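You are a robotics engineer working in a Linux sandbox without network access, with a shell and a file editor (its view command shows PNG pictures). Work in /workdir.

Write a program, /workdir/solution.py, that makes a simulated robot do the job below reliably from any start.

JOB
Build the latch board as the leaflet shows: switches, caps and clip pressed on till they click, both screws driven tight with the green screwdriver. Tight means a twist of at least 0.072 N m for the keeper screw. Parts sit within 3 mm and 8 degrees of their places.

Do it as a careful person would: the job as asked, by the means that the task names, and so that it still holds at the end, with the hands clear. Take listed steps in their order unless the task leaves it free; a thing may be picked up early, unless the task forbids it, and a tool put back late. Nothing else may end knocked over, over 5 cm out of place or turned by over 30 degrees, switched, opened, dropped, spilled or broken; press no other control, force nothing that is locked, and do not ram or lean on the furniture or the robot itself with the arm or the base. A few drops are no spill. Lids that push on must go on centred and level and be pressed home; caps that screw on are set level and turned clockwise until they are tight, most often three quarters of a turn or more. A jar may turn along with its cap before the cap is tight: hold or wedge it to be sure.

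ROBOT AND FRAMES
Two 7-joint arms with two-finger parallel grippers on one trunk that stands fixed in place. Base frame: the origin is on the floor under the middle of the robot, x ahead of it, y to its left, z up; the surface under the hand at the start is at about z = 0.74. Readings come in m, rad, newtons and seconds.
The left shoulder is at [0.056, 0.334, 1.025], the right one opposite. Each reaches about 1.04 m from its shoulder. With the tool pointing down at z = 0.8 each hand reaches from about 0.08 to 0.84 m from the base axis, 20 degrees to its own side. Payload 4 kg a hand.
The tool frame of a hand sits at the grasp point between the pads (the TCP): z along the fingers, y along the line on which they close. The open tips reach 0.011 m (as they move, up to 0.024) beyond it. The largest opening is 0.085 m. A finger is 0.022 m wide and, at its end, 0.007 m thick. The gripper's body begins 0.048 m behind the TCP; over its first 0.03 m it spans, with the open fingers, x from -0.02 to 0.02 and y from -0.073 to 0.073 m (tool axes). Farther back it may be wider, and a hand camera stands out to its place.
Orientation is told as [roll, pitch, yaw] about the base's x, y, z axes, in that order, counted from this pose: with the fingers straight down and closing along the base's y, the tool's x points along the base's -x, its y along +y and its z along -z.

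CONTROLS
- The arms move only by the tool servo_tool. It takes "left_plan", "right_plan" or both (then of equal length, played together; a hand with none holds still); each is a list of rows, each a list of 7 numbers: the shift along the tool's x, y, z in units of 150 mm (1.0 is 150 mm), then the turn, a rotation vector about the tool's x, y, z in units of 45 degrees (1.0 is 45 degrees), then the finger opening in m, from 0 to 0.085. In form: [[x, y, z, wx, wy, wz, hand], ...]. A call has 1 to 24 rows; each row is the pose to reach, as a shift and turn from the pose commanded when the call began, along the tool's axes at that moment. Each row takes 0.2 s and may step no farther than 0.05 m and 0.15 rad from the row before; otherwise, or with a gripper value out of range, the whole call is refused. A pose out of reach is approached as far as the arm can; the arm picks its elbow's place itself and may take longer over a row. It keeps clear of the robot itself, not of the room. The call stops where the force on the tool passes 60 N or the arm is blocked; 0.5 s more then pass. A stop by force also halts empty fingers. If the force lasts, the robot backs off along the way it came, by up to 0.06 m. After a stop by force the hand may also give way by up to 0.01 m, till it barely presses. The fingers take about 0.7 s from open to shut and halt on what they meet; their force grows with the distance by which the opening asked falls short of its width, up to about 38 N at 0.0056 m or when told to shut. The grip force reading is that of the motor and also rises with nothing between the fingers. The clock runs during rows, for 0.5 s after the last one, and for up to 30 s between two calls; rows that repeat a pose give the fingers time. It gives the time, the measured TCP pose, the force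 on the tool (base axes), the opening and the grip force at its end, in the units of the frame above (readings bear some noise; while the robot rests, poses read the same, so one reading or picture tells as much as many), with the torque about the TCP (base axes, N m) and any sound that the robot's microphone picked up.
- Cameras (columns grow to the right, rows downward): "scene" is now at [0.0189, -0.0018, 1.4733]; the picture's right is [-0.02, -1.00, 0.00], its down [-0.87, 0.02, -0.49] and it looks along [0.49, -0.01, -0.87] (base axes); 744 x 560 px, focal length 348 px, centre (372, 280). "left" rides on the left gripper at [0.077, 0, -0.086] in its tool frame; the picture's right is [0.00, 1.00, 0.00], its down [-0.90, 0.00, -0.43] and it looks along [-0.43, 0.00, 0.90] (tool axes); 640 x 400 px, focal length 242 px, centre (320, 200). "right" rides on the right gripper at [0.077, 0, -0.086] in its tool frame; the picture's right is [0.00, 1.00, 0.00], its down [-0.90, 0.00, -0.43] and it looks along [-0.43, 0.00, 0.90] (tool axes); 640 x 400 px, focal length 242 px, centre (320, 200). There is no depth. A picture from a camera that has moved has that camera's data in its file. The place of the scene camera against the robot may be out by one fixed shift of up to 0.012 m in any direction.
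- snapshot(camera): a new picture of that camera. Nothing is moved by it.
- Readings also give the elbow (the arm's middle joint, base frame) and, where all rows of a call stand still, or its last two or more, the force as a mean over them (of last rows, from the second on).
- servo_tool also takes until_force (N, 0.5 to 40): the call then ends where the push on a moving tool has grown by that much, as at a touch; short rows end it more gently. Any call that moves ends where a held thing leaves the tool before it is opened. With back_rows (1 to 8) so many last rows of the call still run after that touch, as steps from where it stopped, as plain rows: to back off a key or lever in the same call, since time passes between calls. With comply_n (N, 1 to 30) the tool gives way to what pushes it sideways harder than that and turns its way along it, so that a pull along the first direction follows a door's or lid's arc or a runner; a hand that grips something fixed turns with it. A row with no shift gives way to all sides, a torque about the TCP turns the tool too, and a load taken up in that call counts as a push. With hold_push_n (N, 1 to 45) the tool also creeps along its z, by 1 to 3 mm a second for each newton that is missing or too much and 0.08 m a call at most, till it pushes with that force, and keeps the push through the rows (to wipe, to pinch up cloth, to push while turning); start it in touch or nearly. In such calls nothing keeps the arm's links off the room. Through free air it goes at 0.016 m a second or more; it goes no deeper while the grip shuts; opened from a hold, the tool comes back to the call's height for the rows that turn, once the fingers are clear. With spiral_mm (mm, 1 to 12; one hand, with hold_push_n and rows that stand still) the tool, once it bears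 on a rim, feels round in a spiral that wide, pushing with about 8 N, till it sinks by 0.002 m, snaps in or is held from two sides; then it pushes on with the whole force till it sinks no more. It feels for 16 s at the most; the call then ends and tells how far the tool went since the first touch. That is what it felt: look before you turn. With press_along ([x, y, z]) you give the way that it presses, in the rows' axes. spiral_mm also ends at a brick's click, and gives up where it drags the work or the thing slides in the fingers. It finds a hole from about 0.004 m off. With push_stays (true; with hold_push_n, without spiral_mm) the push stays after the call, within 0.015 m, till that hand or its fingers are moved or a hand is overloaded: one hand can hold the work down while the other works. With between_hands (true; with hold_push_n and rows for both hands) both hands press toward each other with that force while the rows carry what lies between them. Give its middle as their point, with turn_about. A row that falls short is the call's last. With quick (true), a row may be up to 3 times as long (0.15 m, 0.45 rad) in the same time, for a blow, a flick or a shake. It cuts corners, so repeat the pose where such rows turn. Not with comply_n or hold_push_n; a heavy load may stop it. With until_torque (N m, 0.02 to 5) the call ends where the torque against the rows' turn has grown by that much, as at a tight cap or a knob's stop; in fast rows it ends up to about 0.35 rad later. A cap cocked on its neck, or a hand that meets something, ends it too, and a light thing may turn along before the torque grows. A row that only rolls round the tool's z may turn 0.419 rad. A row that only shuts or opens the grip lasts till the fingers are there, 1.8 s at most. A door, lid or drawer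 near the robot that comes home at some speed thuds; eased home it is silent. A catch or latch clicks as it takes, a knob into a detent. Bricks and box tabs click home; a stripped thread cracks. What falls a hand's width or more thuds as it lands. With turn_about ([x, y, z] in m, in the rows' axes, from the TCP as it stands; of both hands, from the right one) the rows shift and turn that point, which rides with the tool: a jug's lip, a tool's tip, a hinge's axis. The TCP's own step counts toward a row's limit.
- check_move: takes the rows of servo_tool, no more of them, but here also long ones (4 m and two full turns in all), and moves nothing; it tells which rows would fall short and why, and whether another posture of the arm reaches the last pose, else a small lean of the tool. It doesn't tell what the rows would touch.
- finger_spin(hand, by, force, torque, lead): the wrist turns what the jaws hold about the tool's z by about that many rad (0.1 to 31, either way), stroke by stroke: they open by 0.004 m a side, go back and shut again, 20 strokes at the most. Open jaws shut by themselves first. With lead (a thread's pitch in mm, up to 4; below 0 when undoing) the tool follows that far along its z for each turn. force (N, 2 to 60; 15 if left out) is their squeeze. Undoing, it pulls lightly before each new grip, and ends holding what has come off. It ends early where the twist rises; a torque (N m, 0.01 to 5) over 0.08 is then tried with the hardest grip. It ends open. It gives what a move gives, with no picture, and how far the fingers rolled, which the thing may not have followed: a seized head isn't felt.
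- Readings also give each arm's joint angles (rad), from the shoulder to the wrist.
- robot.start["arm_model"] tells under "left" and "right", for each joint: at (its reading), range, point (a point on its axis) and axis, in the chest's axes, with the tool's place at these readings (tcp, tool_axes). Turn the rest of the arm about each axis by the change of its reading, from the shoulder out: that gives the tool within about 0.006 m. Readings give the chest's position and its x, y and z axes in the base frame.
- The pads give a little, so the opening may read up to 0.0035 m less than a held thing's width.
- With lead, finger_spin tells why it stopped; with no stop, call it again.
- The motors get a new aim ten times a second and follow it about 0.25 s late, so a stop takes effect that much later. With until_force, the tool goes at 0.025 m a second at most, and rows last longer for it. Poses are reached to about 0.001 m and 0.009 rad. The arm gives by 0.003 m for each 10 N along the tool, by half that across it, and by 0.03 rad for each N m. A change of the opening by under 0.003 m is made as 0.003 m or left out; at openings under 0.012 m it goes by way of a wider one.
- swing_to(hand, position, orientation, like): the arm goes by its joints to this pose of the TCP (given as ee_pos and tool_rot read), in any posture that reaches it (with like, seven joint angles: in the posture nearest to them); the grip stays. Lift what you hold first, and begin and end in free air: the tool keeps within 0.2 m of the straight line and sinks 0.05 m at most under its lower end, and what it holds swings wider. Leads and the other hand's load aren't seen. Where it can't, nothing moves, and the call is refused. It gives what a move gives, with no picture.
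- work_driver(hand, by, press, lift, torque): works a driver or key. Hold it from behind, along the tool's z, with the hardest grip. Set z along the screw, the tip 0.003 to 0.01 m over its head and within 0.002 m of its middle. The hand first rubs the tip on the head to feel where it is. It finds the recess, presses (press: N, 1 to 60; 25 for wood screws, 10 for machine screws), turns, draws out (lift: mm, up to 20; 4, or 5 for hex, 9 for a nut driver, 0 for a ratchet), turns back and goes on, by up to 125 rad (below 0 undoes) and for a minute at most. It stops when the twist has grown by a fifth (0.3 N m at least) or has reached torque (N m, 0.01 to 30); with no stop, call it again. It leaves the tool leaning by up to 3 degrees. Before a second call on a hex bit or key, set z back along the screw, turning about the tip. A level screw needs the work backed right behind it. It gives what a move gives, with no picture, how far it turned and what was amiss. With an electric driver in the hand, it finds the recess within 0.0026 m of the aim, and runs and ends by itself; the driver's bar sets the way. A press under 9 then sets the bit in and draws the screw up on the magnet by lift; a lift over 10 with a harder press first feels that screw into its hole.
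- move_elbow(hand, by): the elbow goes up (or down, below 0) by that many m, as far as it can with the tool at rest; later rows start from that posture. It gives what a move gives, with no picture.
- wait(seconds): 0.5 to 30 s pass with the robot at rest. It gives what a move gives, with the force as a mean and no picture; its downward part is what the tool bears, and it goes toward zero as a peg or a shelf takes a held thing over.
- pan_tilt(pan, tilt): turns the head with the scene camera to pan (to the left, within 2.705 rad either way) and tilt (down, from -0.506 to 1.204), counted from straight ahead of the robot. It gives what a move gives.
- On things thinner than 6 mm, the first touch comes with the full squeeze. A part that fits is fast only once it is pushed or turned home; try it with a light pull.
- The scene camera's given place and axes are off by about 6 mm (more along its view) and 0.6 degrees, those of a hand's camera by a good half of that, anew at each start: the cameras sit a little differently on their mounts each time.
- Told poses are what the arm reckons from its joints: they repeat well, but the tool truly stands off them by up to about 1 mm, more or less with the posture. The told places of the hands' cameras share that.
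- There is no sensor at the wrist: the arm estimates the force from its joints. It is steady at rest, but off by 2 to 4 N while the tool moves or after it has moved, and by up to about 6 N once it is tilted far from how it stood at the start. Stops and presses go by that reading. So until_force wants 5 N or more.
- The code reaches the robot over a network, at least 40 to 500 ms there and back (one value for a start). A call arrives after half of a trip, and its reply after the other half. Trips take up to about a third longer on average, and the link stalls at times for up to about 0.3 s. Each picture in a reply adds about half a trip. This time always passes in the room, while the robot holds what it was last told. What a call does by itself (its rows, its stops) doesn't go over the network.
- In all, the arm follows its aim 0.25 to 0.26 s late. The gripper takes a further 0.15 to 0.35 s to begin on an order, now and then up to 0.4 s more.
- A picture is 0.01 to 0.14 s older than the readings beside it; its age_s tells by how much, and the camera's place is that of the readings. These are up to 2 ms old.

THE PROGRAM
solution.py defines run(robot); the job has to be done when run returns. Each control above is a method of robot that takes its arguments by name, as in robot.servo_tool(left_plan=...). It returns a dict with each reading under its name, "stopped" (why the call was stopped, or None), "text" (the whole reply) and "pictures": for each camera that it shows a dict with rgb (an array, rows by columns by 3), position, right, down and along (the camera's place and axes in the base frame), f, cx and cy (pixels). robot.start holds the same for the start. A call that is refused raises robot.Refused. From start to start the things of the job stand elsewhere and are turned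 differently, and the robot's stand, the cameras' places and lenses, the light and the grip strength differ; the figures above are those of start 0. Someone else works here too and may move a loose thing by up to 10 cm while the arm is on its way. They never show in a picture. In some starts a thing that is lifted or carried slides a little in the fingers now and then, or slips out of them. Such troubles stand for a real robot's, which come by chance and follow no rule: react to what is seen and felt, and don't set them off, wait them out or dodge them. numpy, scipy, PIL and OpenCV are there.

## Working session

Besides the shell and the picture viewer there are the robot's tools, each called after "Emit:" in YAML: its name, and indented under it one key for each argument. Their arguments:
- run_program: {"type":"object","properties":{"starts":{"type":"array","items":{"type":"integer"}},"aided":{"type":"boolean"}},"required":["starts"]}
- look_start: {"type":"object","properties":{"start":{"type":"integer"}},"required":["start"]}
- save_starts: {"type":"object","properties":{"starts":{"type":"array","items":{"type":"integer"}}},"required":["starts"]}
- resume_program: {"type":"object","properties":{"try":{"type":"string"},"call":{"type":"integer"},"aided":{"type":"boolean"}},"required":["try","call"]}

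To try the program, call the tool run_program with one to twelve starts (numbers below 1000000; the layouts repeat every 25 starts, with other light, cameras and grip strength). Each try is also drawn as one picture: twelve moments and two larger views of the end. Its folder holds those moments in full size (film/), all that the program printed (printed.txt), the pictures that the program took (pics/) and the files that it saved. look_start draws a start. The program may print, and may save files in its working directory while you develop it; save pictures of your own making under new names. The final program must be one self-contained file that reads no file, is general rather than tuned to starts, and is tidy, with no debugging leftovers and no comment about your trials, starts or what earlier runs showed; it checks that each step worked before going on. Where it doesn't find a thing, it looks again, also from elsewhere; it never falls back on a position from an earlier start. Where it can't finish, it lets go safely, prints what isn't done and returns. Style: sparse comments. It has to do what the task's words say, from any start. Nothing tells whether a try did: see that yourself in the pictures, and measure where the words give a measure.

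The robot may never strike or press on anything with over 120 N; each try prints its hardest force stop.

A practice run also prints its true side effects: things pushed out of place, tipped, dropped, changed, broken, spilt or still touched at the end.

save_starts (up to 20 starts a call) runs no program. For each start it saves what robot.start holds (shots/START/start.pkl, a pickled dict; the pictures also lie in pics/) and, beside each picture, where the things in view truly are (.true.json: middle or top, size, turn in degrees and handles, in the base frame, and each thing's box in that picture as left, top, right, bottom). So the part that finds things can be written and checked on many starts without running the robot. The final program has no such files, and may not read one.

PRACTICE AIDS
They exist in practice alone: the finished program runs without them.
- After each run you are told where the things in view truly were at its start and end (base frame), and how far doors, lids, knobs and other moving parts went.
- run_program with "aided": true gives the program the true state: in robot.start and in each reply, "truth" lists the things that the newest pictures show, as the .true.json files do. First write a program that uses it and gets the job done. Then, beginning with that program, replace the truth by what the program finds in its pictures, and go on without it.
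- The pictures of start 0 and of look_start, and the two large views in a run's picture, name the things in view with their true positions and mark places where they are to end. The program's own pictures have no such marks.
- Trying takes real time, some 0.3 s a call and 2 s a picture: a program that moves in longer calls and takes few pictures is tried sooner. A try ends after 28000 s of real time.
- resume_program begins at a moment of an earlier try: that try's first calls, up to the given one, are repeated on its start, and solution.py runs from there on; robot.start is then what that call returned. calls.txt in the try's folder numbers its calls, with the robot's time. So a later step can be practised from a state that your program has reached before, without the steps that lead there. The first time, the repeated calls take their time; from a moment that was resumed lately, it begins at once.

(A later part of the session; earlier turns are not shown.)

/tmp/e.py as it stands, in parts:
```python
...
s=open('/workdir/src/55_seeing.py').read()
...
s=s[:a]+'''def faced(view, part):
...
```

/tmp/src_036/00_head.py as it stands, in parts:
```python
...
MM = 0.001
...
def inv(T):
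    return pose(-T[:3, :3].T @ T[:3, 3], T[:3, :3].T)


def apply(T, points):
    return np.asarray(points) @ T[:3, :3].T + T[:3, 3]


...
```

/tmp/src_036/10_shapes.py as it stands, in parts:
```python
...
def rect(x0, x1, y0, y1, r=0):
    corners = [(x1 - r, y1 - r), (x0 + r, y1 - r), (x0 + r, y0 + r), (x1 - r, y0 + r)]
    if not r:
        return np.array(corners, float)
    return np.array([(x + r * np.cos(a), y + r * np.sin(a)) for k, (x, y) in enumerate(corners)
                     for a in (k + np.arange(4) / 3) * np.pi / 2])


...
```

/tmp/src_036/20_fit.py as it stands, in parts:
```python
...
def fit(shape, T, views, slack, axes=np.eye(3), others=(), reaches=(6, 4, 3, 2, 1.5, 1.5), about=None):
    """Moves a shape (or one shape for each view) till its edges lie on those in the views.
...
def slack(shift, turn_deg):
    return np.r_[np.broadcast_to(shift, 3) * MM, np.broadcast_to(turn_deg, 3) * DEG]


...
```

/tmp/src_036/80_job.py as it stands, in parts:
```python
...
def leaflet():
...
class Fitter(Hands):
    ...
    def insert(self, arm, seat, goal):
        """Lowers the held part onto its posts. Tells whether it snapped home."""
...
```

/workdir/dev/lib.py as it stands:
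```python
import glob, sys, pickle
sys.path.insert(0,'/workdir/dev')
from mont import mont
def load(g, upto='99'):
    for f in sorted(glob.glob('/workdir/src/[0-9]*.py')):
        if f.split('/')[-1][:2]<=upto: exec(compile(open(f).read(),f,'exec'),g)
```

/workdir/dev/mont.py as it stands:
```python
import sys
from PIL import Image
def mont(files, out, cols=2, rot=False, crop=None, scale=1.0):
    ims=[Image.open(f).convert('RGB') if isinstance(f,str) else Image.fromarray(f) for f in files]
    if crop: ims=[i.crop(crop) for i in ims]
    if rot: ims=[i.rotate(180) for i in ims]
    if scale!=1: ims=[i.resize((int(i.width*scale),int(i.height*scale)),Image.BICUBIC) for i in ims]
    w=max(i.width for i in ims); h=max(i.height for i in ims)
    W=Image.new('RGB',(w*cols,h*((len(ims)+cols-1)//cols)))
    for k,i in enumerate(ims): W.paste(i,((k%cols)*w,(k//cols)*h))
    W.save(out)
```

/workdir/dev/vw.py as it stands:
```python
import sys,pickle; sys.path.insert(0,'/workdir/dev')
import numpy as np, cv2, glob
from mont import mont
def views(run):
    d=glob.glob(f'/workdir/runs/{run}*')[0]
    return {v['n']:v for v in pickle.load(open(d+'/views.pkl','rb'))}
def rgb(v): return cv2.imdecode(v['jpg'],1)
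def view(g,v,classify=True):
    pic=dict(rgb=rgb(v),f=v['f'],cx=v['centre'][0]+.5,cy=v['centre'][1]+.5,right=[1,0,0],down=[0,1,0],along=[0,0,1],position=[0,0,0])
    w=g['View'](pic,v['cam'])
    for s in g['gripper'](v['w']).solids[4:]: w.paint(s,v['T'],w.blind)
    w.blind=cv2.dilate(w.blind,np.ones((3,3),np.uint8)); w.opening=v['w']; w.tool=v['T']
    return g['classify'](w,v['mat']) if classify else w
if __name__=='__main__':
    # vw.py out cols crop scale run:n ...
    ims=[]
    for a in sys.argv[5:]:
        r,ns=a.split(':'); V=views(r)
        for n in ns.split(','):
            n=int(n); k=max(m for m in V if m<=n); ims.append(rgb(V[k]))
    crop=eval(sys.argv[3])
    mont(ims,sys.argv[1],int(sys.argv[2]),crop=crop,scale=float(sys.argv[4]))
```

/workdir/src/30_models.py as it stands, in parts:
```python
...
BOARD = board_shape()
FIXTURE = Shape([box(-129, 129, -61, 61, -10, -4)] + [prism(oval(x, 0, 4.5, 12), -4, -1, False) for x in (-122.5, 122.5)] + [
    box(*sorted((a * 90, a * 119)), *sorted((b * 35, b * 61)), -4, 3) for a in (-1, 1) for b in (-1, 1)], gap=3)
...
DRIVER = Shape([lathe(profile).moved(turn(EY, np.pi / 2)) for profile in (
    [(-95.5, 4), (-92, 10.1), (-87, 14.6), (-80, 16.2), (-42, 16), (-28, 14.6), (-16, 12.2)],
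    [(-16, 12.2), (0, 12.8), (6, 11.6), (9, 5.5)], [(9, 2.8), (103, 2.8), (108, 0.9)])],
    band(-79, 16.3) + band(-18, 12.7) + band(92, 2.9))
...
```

```bash
cd /workdir; cat src/60_bench.py | sed -n 1,162p
```

```text
# ---------------------------------------------------------------- the bench

CORNER, CELL, CELLS = np.array([0.24, -0.75]), 0.003, (260, 500)
CREDIBLE = 0.66


class Relief:
    """The height of whatever stands on the table, mm by mm."""

    def __init__(self, heights, things):
        self.fine = cv2.resize(heights, None, fx=CELL / MM, fy=CELL / MM, interpolation=cv2.INTER_NEAREST)
        solids = [(apply(T, solid.corners), margin) for shape, T, margin in things for solid in shape.solids]
        for corners, margin in solids:
            hull = cv2.convexHull(np.stack(self.index(corners)[::-1], 1).astype(np.int32))
            u, v, w, h = np.array(cv2.boundingRect(hull)) + [-4, -4, 8, 8]
            patch = self.fine[max(v, 0):v + h, max(u, 0):u + w]
            mask = cv2.fillConvexPoly(np.zeros(patch.shape, np.uint8), hull - [max(u, 0), max(v, 0)], 1)
            np.maximum(patch, corners[:, 2].max() * grown(mask, margin), out=patch)
        self.coarse = cv2.dilate(self.fine, np.ones((9, 9), np.uint8)) + 2 * MM

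    def index(self, points):
        index = ((points[..., :2] - CORNER + CELL / 2) / MM).astype(int)
        return tuple(np.clip(index[..., k], 0, n - 1) for k, n in enumerate(self.fine.shape))

    def room(self, T, opening, load=None):
        """How far the hand, with the points of its load, may sink from this pose."""
        ends, rest = gripper_skin(int(round(min(opening, WIDE) / MM)))
        ends, rest = apply(T, ends), apply(T, rest if load is None else np.vstack([rest, load]))
        return min((ends[:, 2] - self.fine[self.index(ends)]).min(), (rest[:, 2] - self.coarse[self.index(rest)]).min())


class Bench:
    """What is known of the table: the board, the loose and the seated parts, and what else is in the way."""

    def __init__(self):
        self.cells = np.dstack([*(np.indices(CELLS) * CELL + CORNER[:, None, None]), np.full(CELLS, TABLE)])
        self.board, self.fixture, self.tape = None, None, -1.0
        self.loose, self.seated, self.failed = [], [], []
        self.big = self.clutter = np.zeros(CELLS, bool)
        self.heights = np.full(CELLS, TABLE, np.float32)

    def cell(self, points):
        index = np.rint((points[..., :2] - CORNER) / CELL).astype(int)
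        return tuple(np.clip(index[..., k], 0, n - 1) for k, n in enumerate(CELLS))

    def footprint(self, shape, T, margin):
        mask = np.zeros(CELLS, np.uint8)
        for solid in shape.solids:
            cv2.fillConvexPoly(mask, cv2.convexHull(np.stack(self.cell(apply(T, solid.corners))[::-1], 1).astype(np.int32)), 1)
        return grown(mask, margin)

    def chart(self, views, tumbled=()):
        """Takes stock of the table from views all over it."""
        seen, bare, yellow = (np.zeros(CELLS, bool) for _ in range(3))
        for view in views:
            uv = view.pixels(self.cells)
            shown = view.shows(uv) & (np.linalg.norm(self.cells - view.eye, axis=2) < 0.45)
            u, v = np.rint(uv[shown]).astype(int).T
            seen |= shown
            bare[shown] |= ~view.taken[v, u]
            yellow[shown] |= tinted(view, "yellow")[v, u]
        taken, yellow = seen & ~bare, yellow & ~bare
        bulky = ndimage.binary_opening(ndimage.binary_fill_holes(taken & ~grown(yellow)), np.ones((17, 17)))
        if self.board is None:
            self.find_board(views, bulky)
            self.find_bounds(bulky, yellow)
        taken &= np.abs(apply(inv(self.fixture), self.cells)[..., 0] - self.tape) > 0.014
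        self.clutter, self.loose = taken & ~self.footprint(FIXTURE, self.fixture, 3) & ~grown(self.big, 2), []
        self.take_in([part for view in views for kind in KINDS for part in self.spot(view, kind, any_rest=kind in tumbled)])

    def find_bounds(self, bulky, yellow):
        """Notes the tape, the leaflet's stand and other big things."""
        local = apply(inv(self.fixture), self.cells)
        counts, edges = np.histogram(local[yellow][:, 0], np.arange(-0.8, -0.2, CELL))
        if counts.max() * CELL > 0.25:
            self.tape = float(np.mean(edges[:-1][counts > counts.max() / 2])) + CELL / 2
        behind = np.cumsum(np.maximum.accumulate(bulky & (local[..., 1] > 0.11), 0), 0)
        self.big = (bulky & ~self.footprint(FIXTURE, self.fixture, 3)) | (behind > 0)
        stand = np.minimum(2.1 * CELL * ndimage.maximum_filter(behind, 5), 0.3)
        self.heights = np.float32(TABLE + np.maximum(stand, 0.045 * (self.big & (behind == 0))))

    def find_board(self, views, bulky):
        labels, count = ndimage.label(bulky)
        fits = []
        for label in range(1, count + 1):
            centre, size, angle = cv2.minAreaRect(self.cells[labels == label][:, :2].astype(np.float32) / MM)
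            if abs(max(size) - 258) + abs(min(size) - 122) < 60:
                start = at(*centre, TABLE / MM + 10, angle + 90 * (size[0] < size[1]))
                near = sorted(views, key=lambda v: dist(v.ground(v.centre, TABLE), start[:3, 3]))[:4]
                for half in (0, np.pi):
                    T, _ = fit(FIXTURE, start @ turn(EZ, half), near, slack([4, 4, 0.1], [0.01, 0.01, 2]))
                    fits.append(fit(BOARD, T, near, slack([3, 3, 0.3], [0.02, 0.02, 1])) + (T,))
        if not any(found > 0.3 for _, found, _ in fits):
            raise Trouble("the board was not found")
        self.board, _, self.fixture = max(fits, key=lambda f: f[1])

    def spot(self, view, kind, near=None, within=1.0, any_rest=False):
        """The loose parts of this kind that a view shows on this side of the tape."""
        if not hasattr(view, "table"):
            view.table = view.ground(np.dstack(np.indices(view.blind.shape)[::-1]), TABLE)
            covers = [view.cover(shape, T) for shape, T, _ in self.mounted()]
            view.hidden = grown(np.any(covers + [self.big[self.cell(view.table)]], 0))
        hidden = view.hidden
        if kind is KEEPER_BAR:
            hidden = hidden | (np.abs(apply(inv(self.fixture), view.table)[..., 0] - self.tape) < 0.011)
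        if kind is SCREWDRIVER:
            parts = driver_sightings(view, self.big[self.cell(view.table)])
        else:
            parts = sightings(view, kind, hidden, near, within, any_rest)
        return [p for p in parts if p.score > CREDIBLE and self.ours(p.place)]

    def take_in(self, parts):
        """Notes the best reading of each thing seen, in place of what was thought to lie there."""
        kept = []
        for part in sorted(parts, key=lambda p: -p.score - p.kind.radius):
            if not any(self.clash(part, other) for other in kept):
                kept.append(part)
                self.sweep(part.kind.shape, part.T)
        self.loose = [old for old in self.loose if not any(self.clash(old, part) for part in kept)] + kept

    def sweep(self, shape, T):
        self.clutter = self.clutter & ~self.footprint(shape, T, 3)

    def forget(self, part):
        """Counts what was taken for a part as clutter."""
        self.loose.remove(part)
        self.clutter = self.clutter | self.footprint(part.kind.shape, part.T, 0)

    @staticmethod
    def clash(a, b):
        return dist(a.place, b.place) < (0.6 * a.kind.radius + 0.002 if a.kind is b.kind else 0.007) or any(
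            q.kind.shape.depth(apply(inv(q.T), p.place)) > -MM for p, q in ((a, b), (b, a)))

    def unexplained(self, kind):
        """Where things lie that no view has made out, those nearest in size to this kind first."""
        labels, count = ndimage.label(self.clutter, np.ones((3, 3)))
        spots = [self.cells[labels == label] for label in range(1, count + 1)]
        spots = [s for s in spots if len(s) > 1 and self.ours(s.mean(0)) and 0.3 < s[0, 0] < 0.92 and s[0, 1] > -0.55]
        return [s.mean(0) for s in sorted(spots, key=lambda s: abs(np.log(dist(s.min(0), s.max(0)) / (2 * kind.radius))))]

    def ours(self, place):
        return apply(inv(self.fixture), place)[0] > self.tape - 0.035

    def mounted(self):
        return [(FIXTURE, self.fixture, 1), (BOARD, self.board, 0)] + [
            (shape, self.board @ local, 0) for shape, local in self.seated]

    def relief(self, without=None, clutter=True):
        clutter = ndimage.binary_opening(self.clutter, np.ones((2, 2))) & clutter
        return Relief(np.maximum(self.heights, np.float32(TABLE + 0.02) * clutter),
                      self.mounted() + [(p.kind.shape, p.T, 2) for p in self.loose if p is not without])

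    def free_spot(self, kind, without=None):
        """A place within easy reach of both arms with room all round it."""
        taken = self.relief(without).fine[1::3, 1::3] > TABLE + MM
        room = np.minimum(ndimage.distance_transform_edt(~taken) * CELL, kind.radius + 0.06)
        x, y = self.cells[..., 0], self.cells[..., 1]
        beyond = np.maximum(np.hypot(x - 0.056, np.abs(y) + 0.334) - 0.69, 0)
        merit = room - 0.1 * np.hypot(1.5 * (x - 0.47), y) - 2 * beyond - (x < 0.34)
        return self.cells[np.unravel_index(np.argmax(merit), CELLS)]
```

```bash
cd /workdir; export OMP_NUM_THREADS=1; cat > /tmp/h5.py <<'E'
import sys; sys.path.insert(0,'dev')
from lib import *; load(globals())
from vw import *
np.set_printoptions(precision=1,suppress=True,linewidth=200)
D=pickle.load(open('/tmp/drv.pkl','rb'))
C=np.c_[rect(-104,104,-46,50),np.zeros(4)]*MM
seated=[(s.kind.shape,s.local) for s in leaflet()]
home={}
for v in D:
    if not (v['k']==1 or v['run'] in('036_start14','036_start15')): continue
    B0=home.setdefault(v['run'],v['board'])
    w=view(globals(),v,False); B=v['board']
    oth=[(s,B@l) for s,l in seated]+[(DRIVER,v['T']@v['load'][1])]
    Fx,ff=fit(FIXTURE,B0,[w],slack([2,2,1],[0.3,0.3,0.5]),B0[:3,:3],oth+[(BOARD,B)])
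    T,f=fit(BOARD,B,[w],slack([2,2,2],[2,1,1]),B[:3,:3],oth,reaches=(8,6,4,3,2,1.5))
    L=inv(Fx)@T
    print(v['run'],v['n'],v['k'],f"{f:.2f} {ff:.2f}",'z',(apply(T,C)[:,2]-0.75)*1000,'rel',(apply(L,C)[:,2])*1000,'xy',L[:2,3]*1000,f"{np.abs(apply(L,C)-C)[:,:2].max()*1000:.1f}")
E
python /tmp/h5.py
```

```text
028_start7 85 1 0.55 0.43 z [0.7 0.2 0.7 1.2] rel [-0.7 -0.5 -0.1 -0.2] xy [ 0.8 -1.5] 1.9
028_start7 187 1 0.54 0.48 z [-0.6 -0.5  0.2  0. ] rel [-2.8 -2.8 -2.1 -2.1] xy [ 0.2 -1.6] 1.6
029_start50 425 1 0.65 0.43 z [0.4 0.2 0.2 0.5] rel [-0.8 -0.5 -0.3 -0.5] xy [-0.  -1.4] 1.5
029_start50 529 1 0.60 0.51 z [-0.2  1.1  0.8 -0.6] rel [-2.1 -0.9 -1.  -2.2] xy [ 0.2 -2.1] 2.2
029_start52 398 1 0.60 0.39 z [ 0.1 -2.4 -2.1  0.4] rel [-0.4 -2.5 -2.   0.1] xy [ 1.  -1.3] 1.5
029_start52 502 1 0.55 0.47 z [-1.3 -1.8 -0.7 -0.1] rel [-2.7 -3.2 -1.9 -1.4] xy [ 0.3 -1.8] 2.0
029_start53 505 1 0.74 0.50 z [ 0.1 -0.1 -0.1  0.1] rel [-0.4 -0.4 -0.2 -0.2] xy [ 0.2 -1.2] 1.6
029_start53 556 1 0.71 0.50 z [1.  0.3 0.7 1.5] rel [-0.1  0.   0.7  0.6] xy [-0.3 -0.8] 0.8
029_start53 696 1 0.72 0.51 z [1.2 0.4 0.4 1.2] rel [0.2 0.1 0.4 0.4] xy [-0.  -0.8] 1.0
029_start55 415 1 0.70 0.49 z [-0.2 -0.7 -0.7 -0.1] rel [-0.7 -0.9 -0.6 -0.4] xy [ 0.1 -1.5] 1.8
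029_start55 517 1 0.69 0.61 z [-0.1  0.3 -0.3 -0.6] rel [-1.7 -1.5 -1.8 -2. ] xy [-0.1 -1.7] 2.1
029_start56 364 1 0.63 0.53 z [-0.6 -0.6 -0.3 -0.3] rel [-1.6 -1.6 -1.1 -1. ] xy [-0.  -1.4] 1.6
029_start56 470 1 0.64 0.52 z [-1.7 -0.1  0.3 -1.3] rel [-3.1 -1.6 -1.  -2.5] xy [-0.4 -1.4] 1.7
029_start58 372 1 0.58 0.46 z [0.4 0.4 0.7 0.7] rel [-1.4 -1.7 -1.1 -0.8] xy [ 0.8 -1.7] 1.9
029_start58 479 1 0.54 0.45 z [ 0.4 -0.3 -0.   0.7] rel [-0.8 -1.7 -1.2 -0.3] xy [-0.7 -1. ] 1.4
029_start60 467 1 0.71 0.59 z [-1.7 -1.1 -0.8 -1.4] rel [-1.7 -1.1 -0.6 -1.1] xy [ 0.1 -1.7] 1.9
029_start60 569 1 0.68 0.56 z [-3.1  4.4  4.7 -2.8] rel [-3.5  3.5  4.1 -2.9] xy [-0.8 -1.4] 1.6
034_start50 410 1 0.64 0.42 z [-0.   0.3  0.1 -0.2] rel [-0.6 -0.2 -0.2 -0.5] xy [ 0.6 -1. ] 1.3
034_start50 461 1 0.64 0.41 z [1.2 0.1 0.2 1.3] rel [ 0.2 -0.5 -0.3  0.4] xy [ 0.  -1.1] 1.6
034_start50 538 1 0.63 0.52 z [-0.3  0.5  0.3 -0.4] rel [-2.1 -1.4 -1.4 -2. ] xy [ 0.1 -2.2] 2.3
034_start53 452 1 0.70 0.52 z [-0.  -0.1 -0.4 -0.3] rel [-0.7 -0.5 -0.5 -0.8] xy [ 1.2 -0.9] 1.2
034_start53 586 1 0.73 0.63 z [ 0.2  1.4  0.6 -0.6] rel [-1.6 -0.7 -1.2 -2.2] xy [-0.4 -2.3] 2.6
034_start59 396 1 0.66 0.57 z [-0.8 -0.7 -0.3 -0.4] rel [-1.6 -1.8 -1.  -0.9] xy [ 0.5 -1.8] 1.8
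034_start59 493 1 0.68 0.54 z [-1.2 -0.   0.3 -0.9] rel [-2.6 -1.6 -1.  -2. ] xy [-0.8 -1.8] 1.8
034_start60 480 1 0.70 0.59 z [-2.  -1.  -0.8 -1.8] rel [-1.9 -1.  -0.4 -1.3] xy [ 0.1 -1.4] 1.8
034_start60 591 1 0.72 0.60 z [-2.9 -0.4 -0.4 -2.9] rel [-3.7 -1.4 -1.  -3.4] xy [-0.5 -1.5] 1.9
034_start61 404 1 0.73 0.57 z [-0.5 -1.  -0.5  0. ] rel [-1.9 -2.4 -1.7 -1.1] xy [ 1.2 -1.5] 1.5
034_start61 510 1 0.70 0.59 z [-1.8 -0.5 -0.1 -1.4] rel [-3.1 -1.8 -1.1 -2.4] xy [-0.7 -1.6] 1.7
036_start13 850 1 0.65 0.55 z [1.7 1.6 1.7 1.7] rel [-1.5 -1.7 -1.3 -1. ] xy [ 0.7 -0.6] 0.8
036_start13 984 1 0.61 0.50 z [-0.7  0.6  0.7 -0.6] rel [-2.8 -1.6 -1.1 -2.3] xy [-0.7 -1.3] 1.5
036_start14 412 1 0.61 0.53 z [0.2 0.5 0.5 0.3] rel [-1.1 -1.2 -0.8 -0.8] xy [ 0.4 -1.2] 1.4
036_start14 421 2 0.60 0.57 z [ 0.2 -0.1 -0.   0.3] rel [-1.2 -1.9 -1.5 -0.7] xy [-0.4 -1.2] 1.5
036_start14 430 3 0.62 0.54 z [0.5 0.4 0.3 0.4] rel [-1.  -1.2 -1.  -0.8] xy [-0.4 -0.8] 0.8
036_start14 439 4 0.61 0.54 z [0.3 0.5 0.5 0.3] rel [-1.1 -1.  -0.7 -0.9] xy [-0.4 -0.5] 0.6
036_start14 448 5 0.59 0.57 z [ 0.2 -0.4 -0.4  0.3] rel [-1.2 -2.3 -1.8 -0.7] xy [-0.5 -0.9] 1.0
036_start14 458 6 0.62 0.54 z [ 0.3  0.1 -0.2  0.1] rel [-1.  -1.6 -1.5 -0.9] xy [-0.4 -0.7] 0.8
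036_start14 467 7 0.64 0.55 z [ 0.1 -0.3 -0.1  0.3] rel [-1.2 -2.1 -1.6 -0.7] xy [-0.5 -0.7] 0.7
036_start14 476 8 0.61 0.54 z [ 0.2 -0.1 -0.1  0.2] rel [-1.  -1.8 -1.5 -0.7] xy [-0.5 -0.7] 0.9
036_start14 485 9 0.61 0.54 z [0.5 0.  0.  0.4] rel [-1.1 -2.  -1.7 -0.8] xy [-0.4 -1.5] 1.6
036_start14 494 10 0.61 0.54 z [ 0.3 -0.1 -0.   0.5] rel [-1.3 -2.1 -1.5 -0.7] xy [-0.1 -1.6] 2.0
036_start14 520 1 0.59 0.52 z [ 0.4 -0.1  0.4  0.9] rel [-1.2 -1.8 -1.  -0.4] xy [-0.8 -1.4] 1.8
036_start14 529 2 0.60 0.54 z [-0.5  0.1  0.5 -0.1] rel [-2.3 -1.5 -0.9 -1.6] xy [-0.5 -1.1] 1.2
036_start14 538 3 0.61 0.51 z [-0.4  0.1  0.5 -0.1] rel [-2.1 -1.5 -0.9 -1.5] xy [-0.7 -1.4] 1.8
036_start14 547 4 0.60 0.52 z [-0.8  0.3  0.7 -0.3] rel [-2.5 -1.5 -0.8 -1.8] xy [-0.6 -1.4] 1.8
036_start14 556 5 0.58 0.52 z [0.1 0.6 0.9 0.4] rel [-1.6 -1.3 -0.9 -1.2] xy [-0.5 -1. ] 1.1
036_start14 565 6 0.58 0.52 z [0.  0.4 0.7 0.3] rel [-1.9 -1.5 -0.9 -1.3] xy [-0.5 -1.3] 1.6
036_start14 574 7 0.60 0.53 z [0.2 0.1 0.4 0.5] rel [-1.5 -1.6 -1.  -0.9] xy [-0.5 -1.3] 1.6
036_start14 583 8 0.59 0.52 z [-0.9 -0.1  0.5 -0.3] rel [-2.5 -1.6 -0.8 -1.6] xy [ 0.3 -1.4] 1.4
036_start14 592 9 0.60 0.52 z [-0.7  0.4  0.7 -0.4] rel [-2.5 -1.3 -0.8 -2. ] xy [ 0.2 -1.6] 1.8
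036_start14 601 10 0.60 0.52 z [0.2 0.2 0.4 0.5] rel [-1.6 -1.5 -0.9 -1.1] xy [-0.  -1.5] 1.9
036_start14 610 11 0.54 0.51 z [4.6 0.2 0.5 5. ] rel [ 2.9 -1.4 -0.7  3.6] xy [ 1.6 -1.4] 1.8
036_start15 369 1 0.71 0.55 z [ 0.1 -0.1  0.4  0.6] rel [-1.6 -2.6 -1.9 -0.8] xy [ 0.2 -0.9] 1.1
036_start15 378 2 0.71 0.55 z [ 5.4  3.6 -0.8  1. ] rel [ 3.5  1.1 -3.  -0.6] xy [-0.9 -0. ] 1.7
036_start15 387 3 0.69 0.54 z [5.6 4.7 0.2 1. ] rel [ 3.7  2.2 -2.1 -0.6] xy [-0.6  1.1] 3.2
036_start15 396 4 0.70 0.54 z [5.4 5.1 0.5 0.8] rel [ 3.6  2.6 -1.7 -0.7] xy [-0.2  1.1] 3.1
036_start15 405 5 0.66 0.60 z [6.  5.7 0.8 1.1] rel [ 4.1  3.5 -1.3 -0.7] xy [-0.8  2.9] 6.9
036_start15 414 6 0.71 0.61 z [ 6.5  4.8 -0.   1.7] rel [ 4.4  2.3 -2.3 -0.3] xy [-1.2  3.2] 7.4
036_start15 423 7 0.69 0.58 z [ 6.1  4.4 -0.5  1.2] rel [ 4.2  2.1 -2.7 -0.5] xy [-2.1  3. ] 7.9
036_start15 433 8 0.69 0.57 z [6.4 5.7 0.3 1. ] rel [ 4.4  3.5 -1.7 -0.8] xy [-2.3  5. ] 11.1
036_start15 442 9 0.70 0.53 z [ 6.   4.3 -0.9  0.7] rel [ 4.3  2.4 -2.6 -0.8] xy [-2.3  5.4] 11.2
036_start15 451 10 0.69 0.53 z [ 6.   3.9 -1.2  0.9] rel [ 4.3  1.8 -3.1 -0.6] xy [-2.4  5.6] 11.5
036_start15 460 11 0.65 0.56 z [7.4 7.  0.9 1.3] rel [ 5.3  4.8 -1.2 -0.7] xy [-1.5  8. ] 18.0
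036_start15 469 12 0.71 0.58 z [ 6.8  4.6 -0.6  1.6] rel [ 4.7  2.4 -2.7 -0.4] xy [-0.3  8.4] 17.2
036_start15 478 13 0.71 0.50 z [ 6.5  5.4 -0.   1.1] rel [ 4.7  3.4 -1.9 -0.6] xy [0.  8.1] 17.0
036_start15 504 1 0.70 0.52 z [ 6.6  5.1 -0.2  1.3] rel [ 4.5  2.9 -2.2 -0.5] xy [-0.7  7.6] 17.2
036_start15 514 2 0.68 0.52 z [ 6.8  5.  -0.4  1.4] rel [ 4.6  2.9 -2.3 -0.6] xy [-1.1  7.9] 17.2
036_start15 523 3 0.72 0.58 z [ 6.5  5.1 -0.3  1.2] rel [ 4.7  3.2 -2.  -0.5] xy [-3.4  8.9] 18.2
036_start15 532 4 0.68 0.52 z [ 6.1  4.8 -0.4  0.9] rel [ 4.4  2.9 -2.1 -0.7] xy [-3.   7.6] 17.5
036_start15 557 1 0.68 0.56 z [6.3 6.6 1.2 0.9] rel [ 4.8  4.3 -0.9 -0.4] xy [-3.1  5.6] 11.6
036_start15 566 2 0.68 0.53 z [ 3.5  6.9  1.2 -2.2] rel [ 1.9  4.8 -0.7 -3.6] xy [-2.7  6.3] 13.1
036_start15 575 3 0.67 0.53 z [ 3.4  7.   1.3 -2.3] rel [ 1.9  4.9 -0.6 -3.5] xy [-2.8  7.1] 14.8
036_start15 584 4 0.67 0.53 z [ 3.   5.6  1.6 -1. ] rel [ 1.4  3.4 -0.4 -2.4] xy [-2.   8.1] 16.5
036_start15 593 5 0.67 0.53 z [ 5.4  7.   1.4 -0.3] rel [ 3.6  4.5 -0.9 -1.8] xy [-2.1  7.9] 16.3
036_start15 602 6 0.68 0.52 z [ 4.2  6.7  1.1 -1.4] rel [ 2.5  4.6 -0.7 -2.8] xy [-1.7  8.3] 16.8
036_start15 611 7 0.68 0.54 z [ 4.7  7.3  1.7 -0.9] rel [ 2.9  4.8 -0.7 -2.5] xy [-1.1  8.7] 17.6
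036_start15 620 8 0.67 0.53 z [ 4.3  7.3  2.  -1. ] rel [ 2.3  4.6 -0.5 -2.7] xy [-1.2  8.9] 17.9
036_start15 629 9 0.67 0.53 z [ 4.9  7.4  1.6 -1. ] rel [ 3.1  4.9 -0.8 -2.5] xy [0.  9.6] 19.0
036_start15 638 10 0.12 0.52 z [2.7 4.6 5.9 4. ] rel [1.1 2.4 3.9 2.7] xy [0.9 7.1] 15.9
036_start15 647 11 0.09 0.52 z [ 1.7 -0.8  0.5  3. ] rel [ 0.  -3.2 -1.7  1.5] xy [-1.3 10.3] 16.0
036_start15 656 12 0.09 0.54 z [2.6 1.4 1.7 2.9] rel [ 1.  -0.9 -0.4  1.5] xy [ 0.5 13.4] 20.2
036_start15 665 13 0.09 0.53 z [0.9 4.7 8.  4.2] rel [-0.8  2.3  5.8  2.8] xy [1.4 8.8] 19.3
036_start16 360 1 0.68 0.56 z [ 0.2 -0.3 -0.2  0.2] rel [-1.5 -1.9 -1.5 -1.1] xy [ 0.9 -0.7] 1.0
036_start16 476 1 0.66 0.53 z [-1.6 -0.1 -0.1 -1.6] rel [-3.3 -1.6 -1.2 -2.8] xy [-0.6 -1.4] 1.8
036_start17 431 1 0.55 0.44 z [0.7 0.3 0.8 1.2] rel [-0.4 -0.1  0.4  0.1] xy [ 0.7 -0.6] 0.8
036_start17 533 1 0.47 0.54 z [-1.7 -2.  -0.7 -0.4] rel [-3.4 -3.8 -2.4 -2. ] xy [ 0.1 -2. ] 2.2
```

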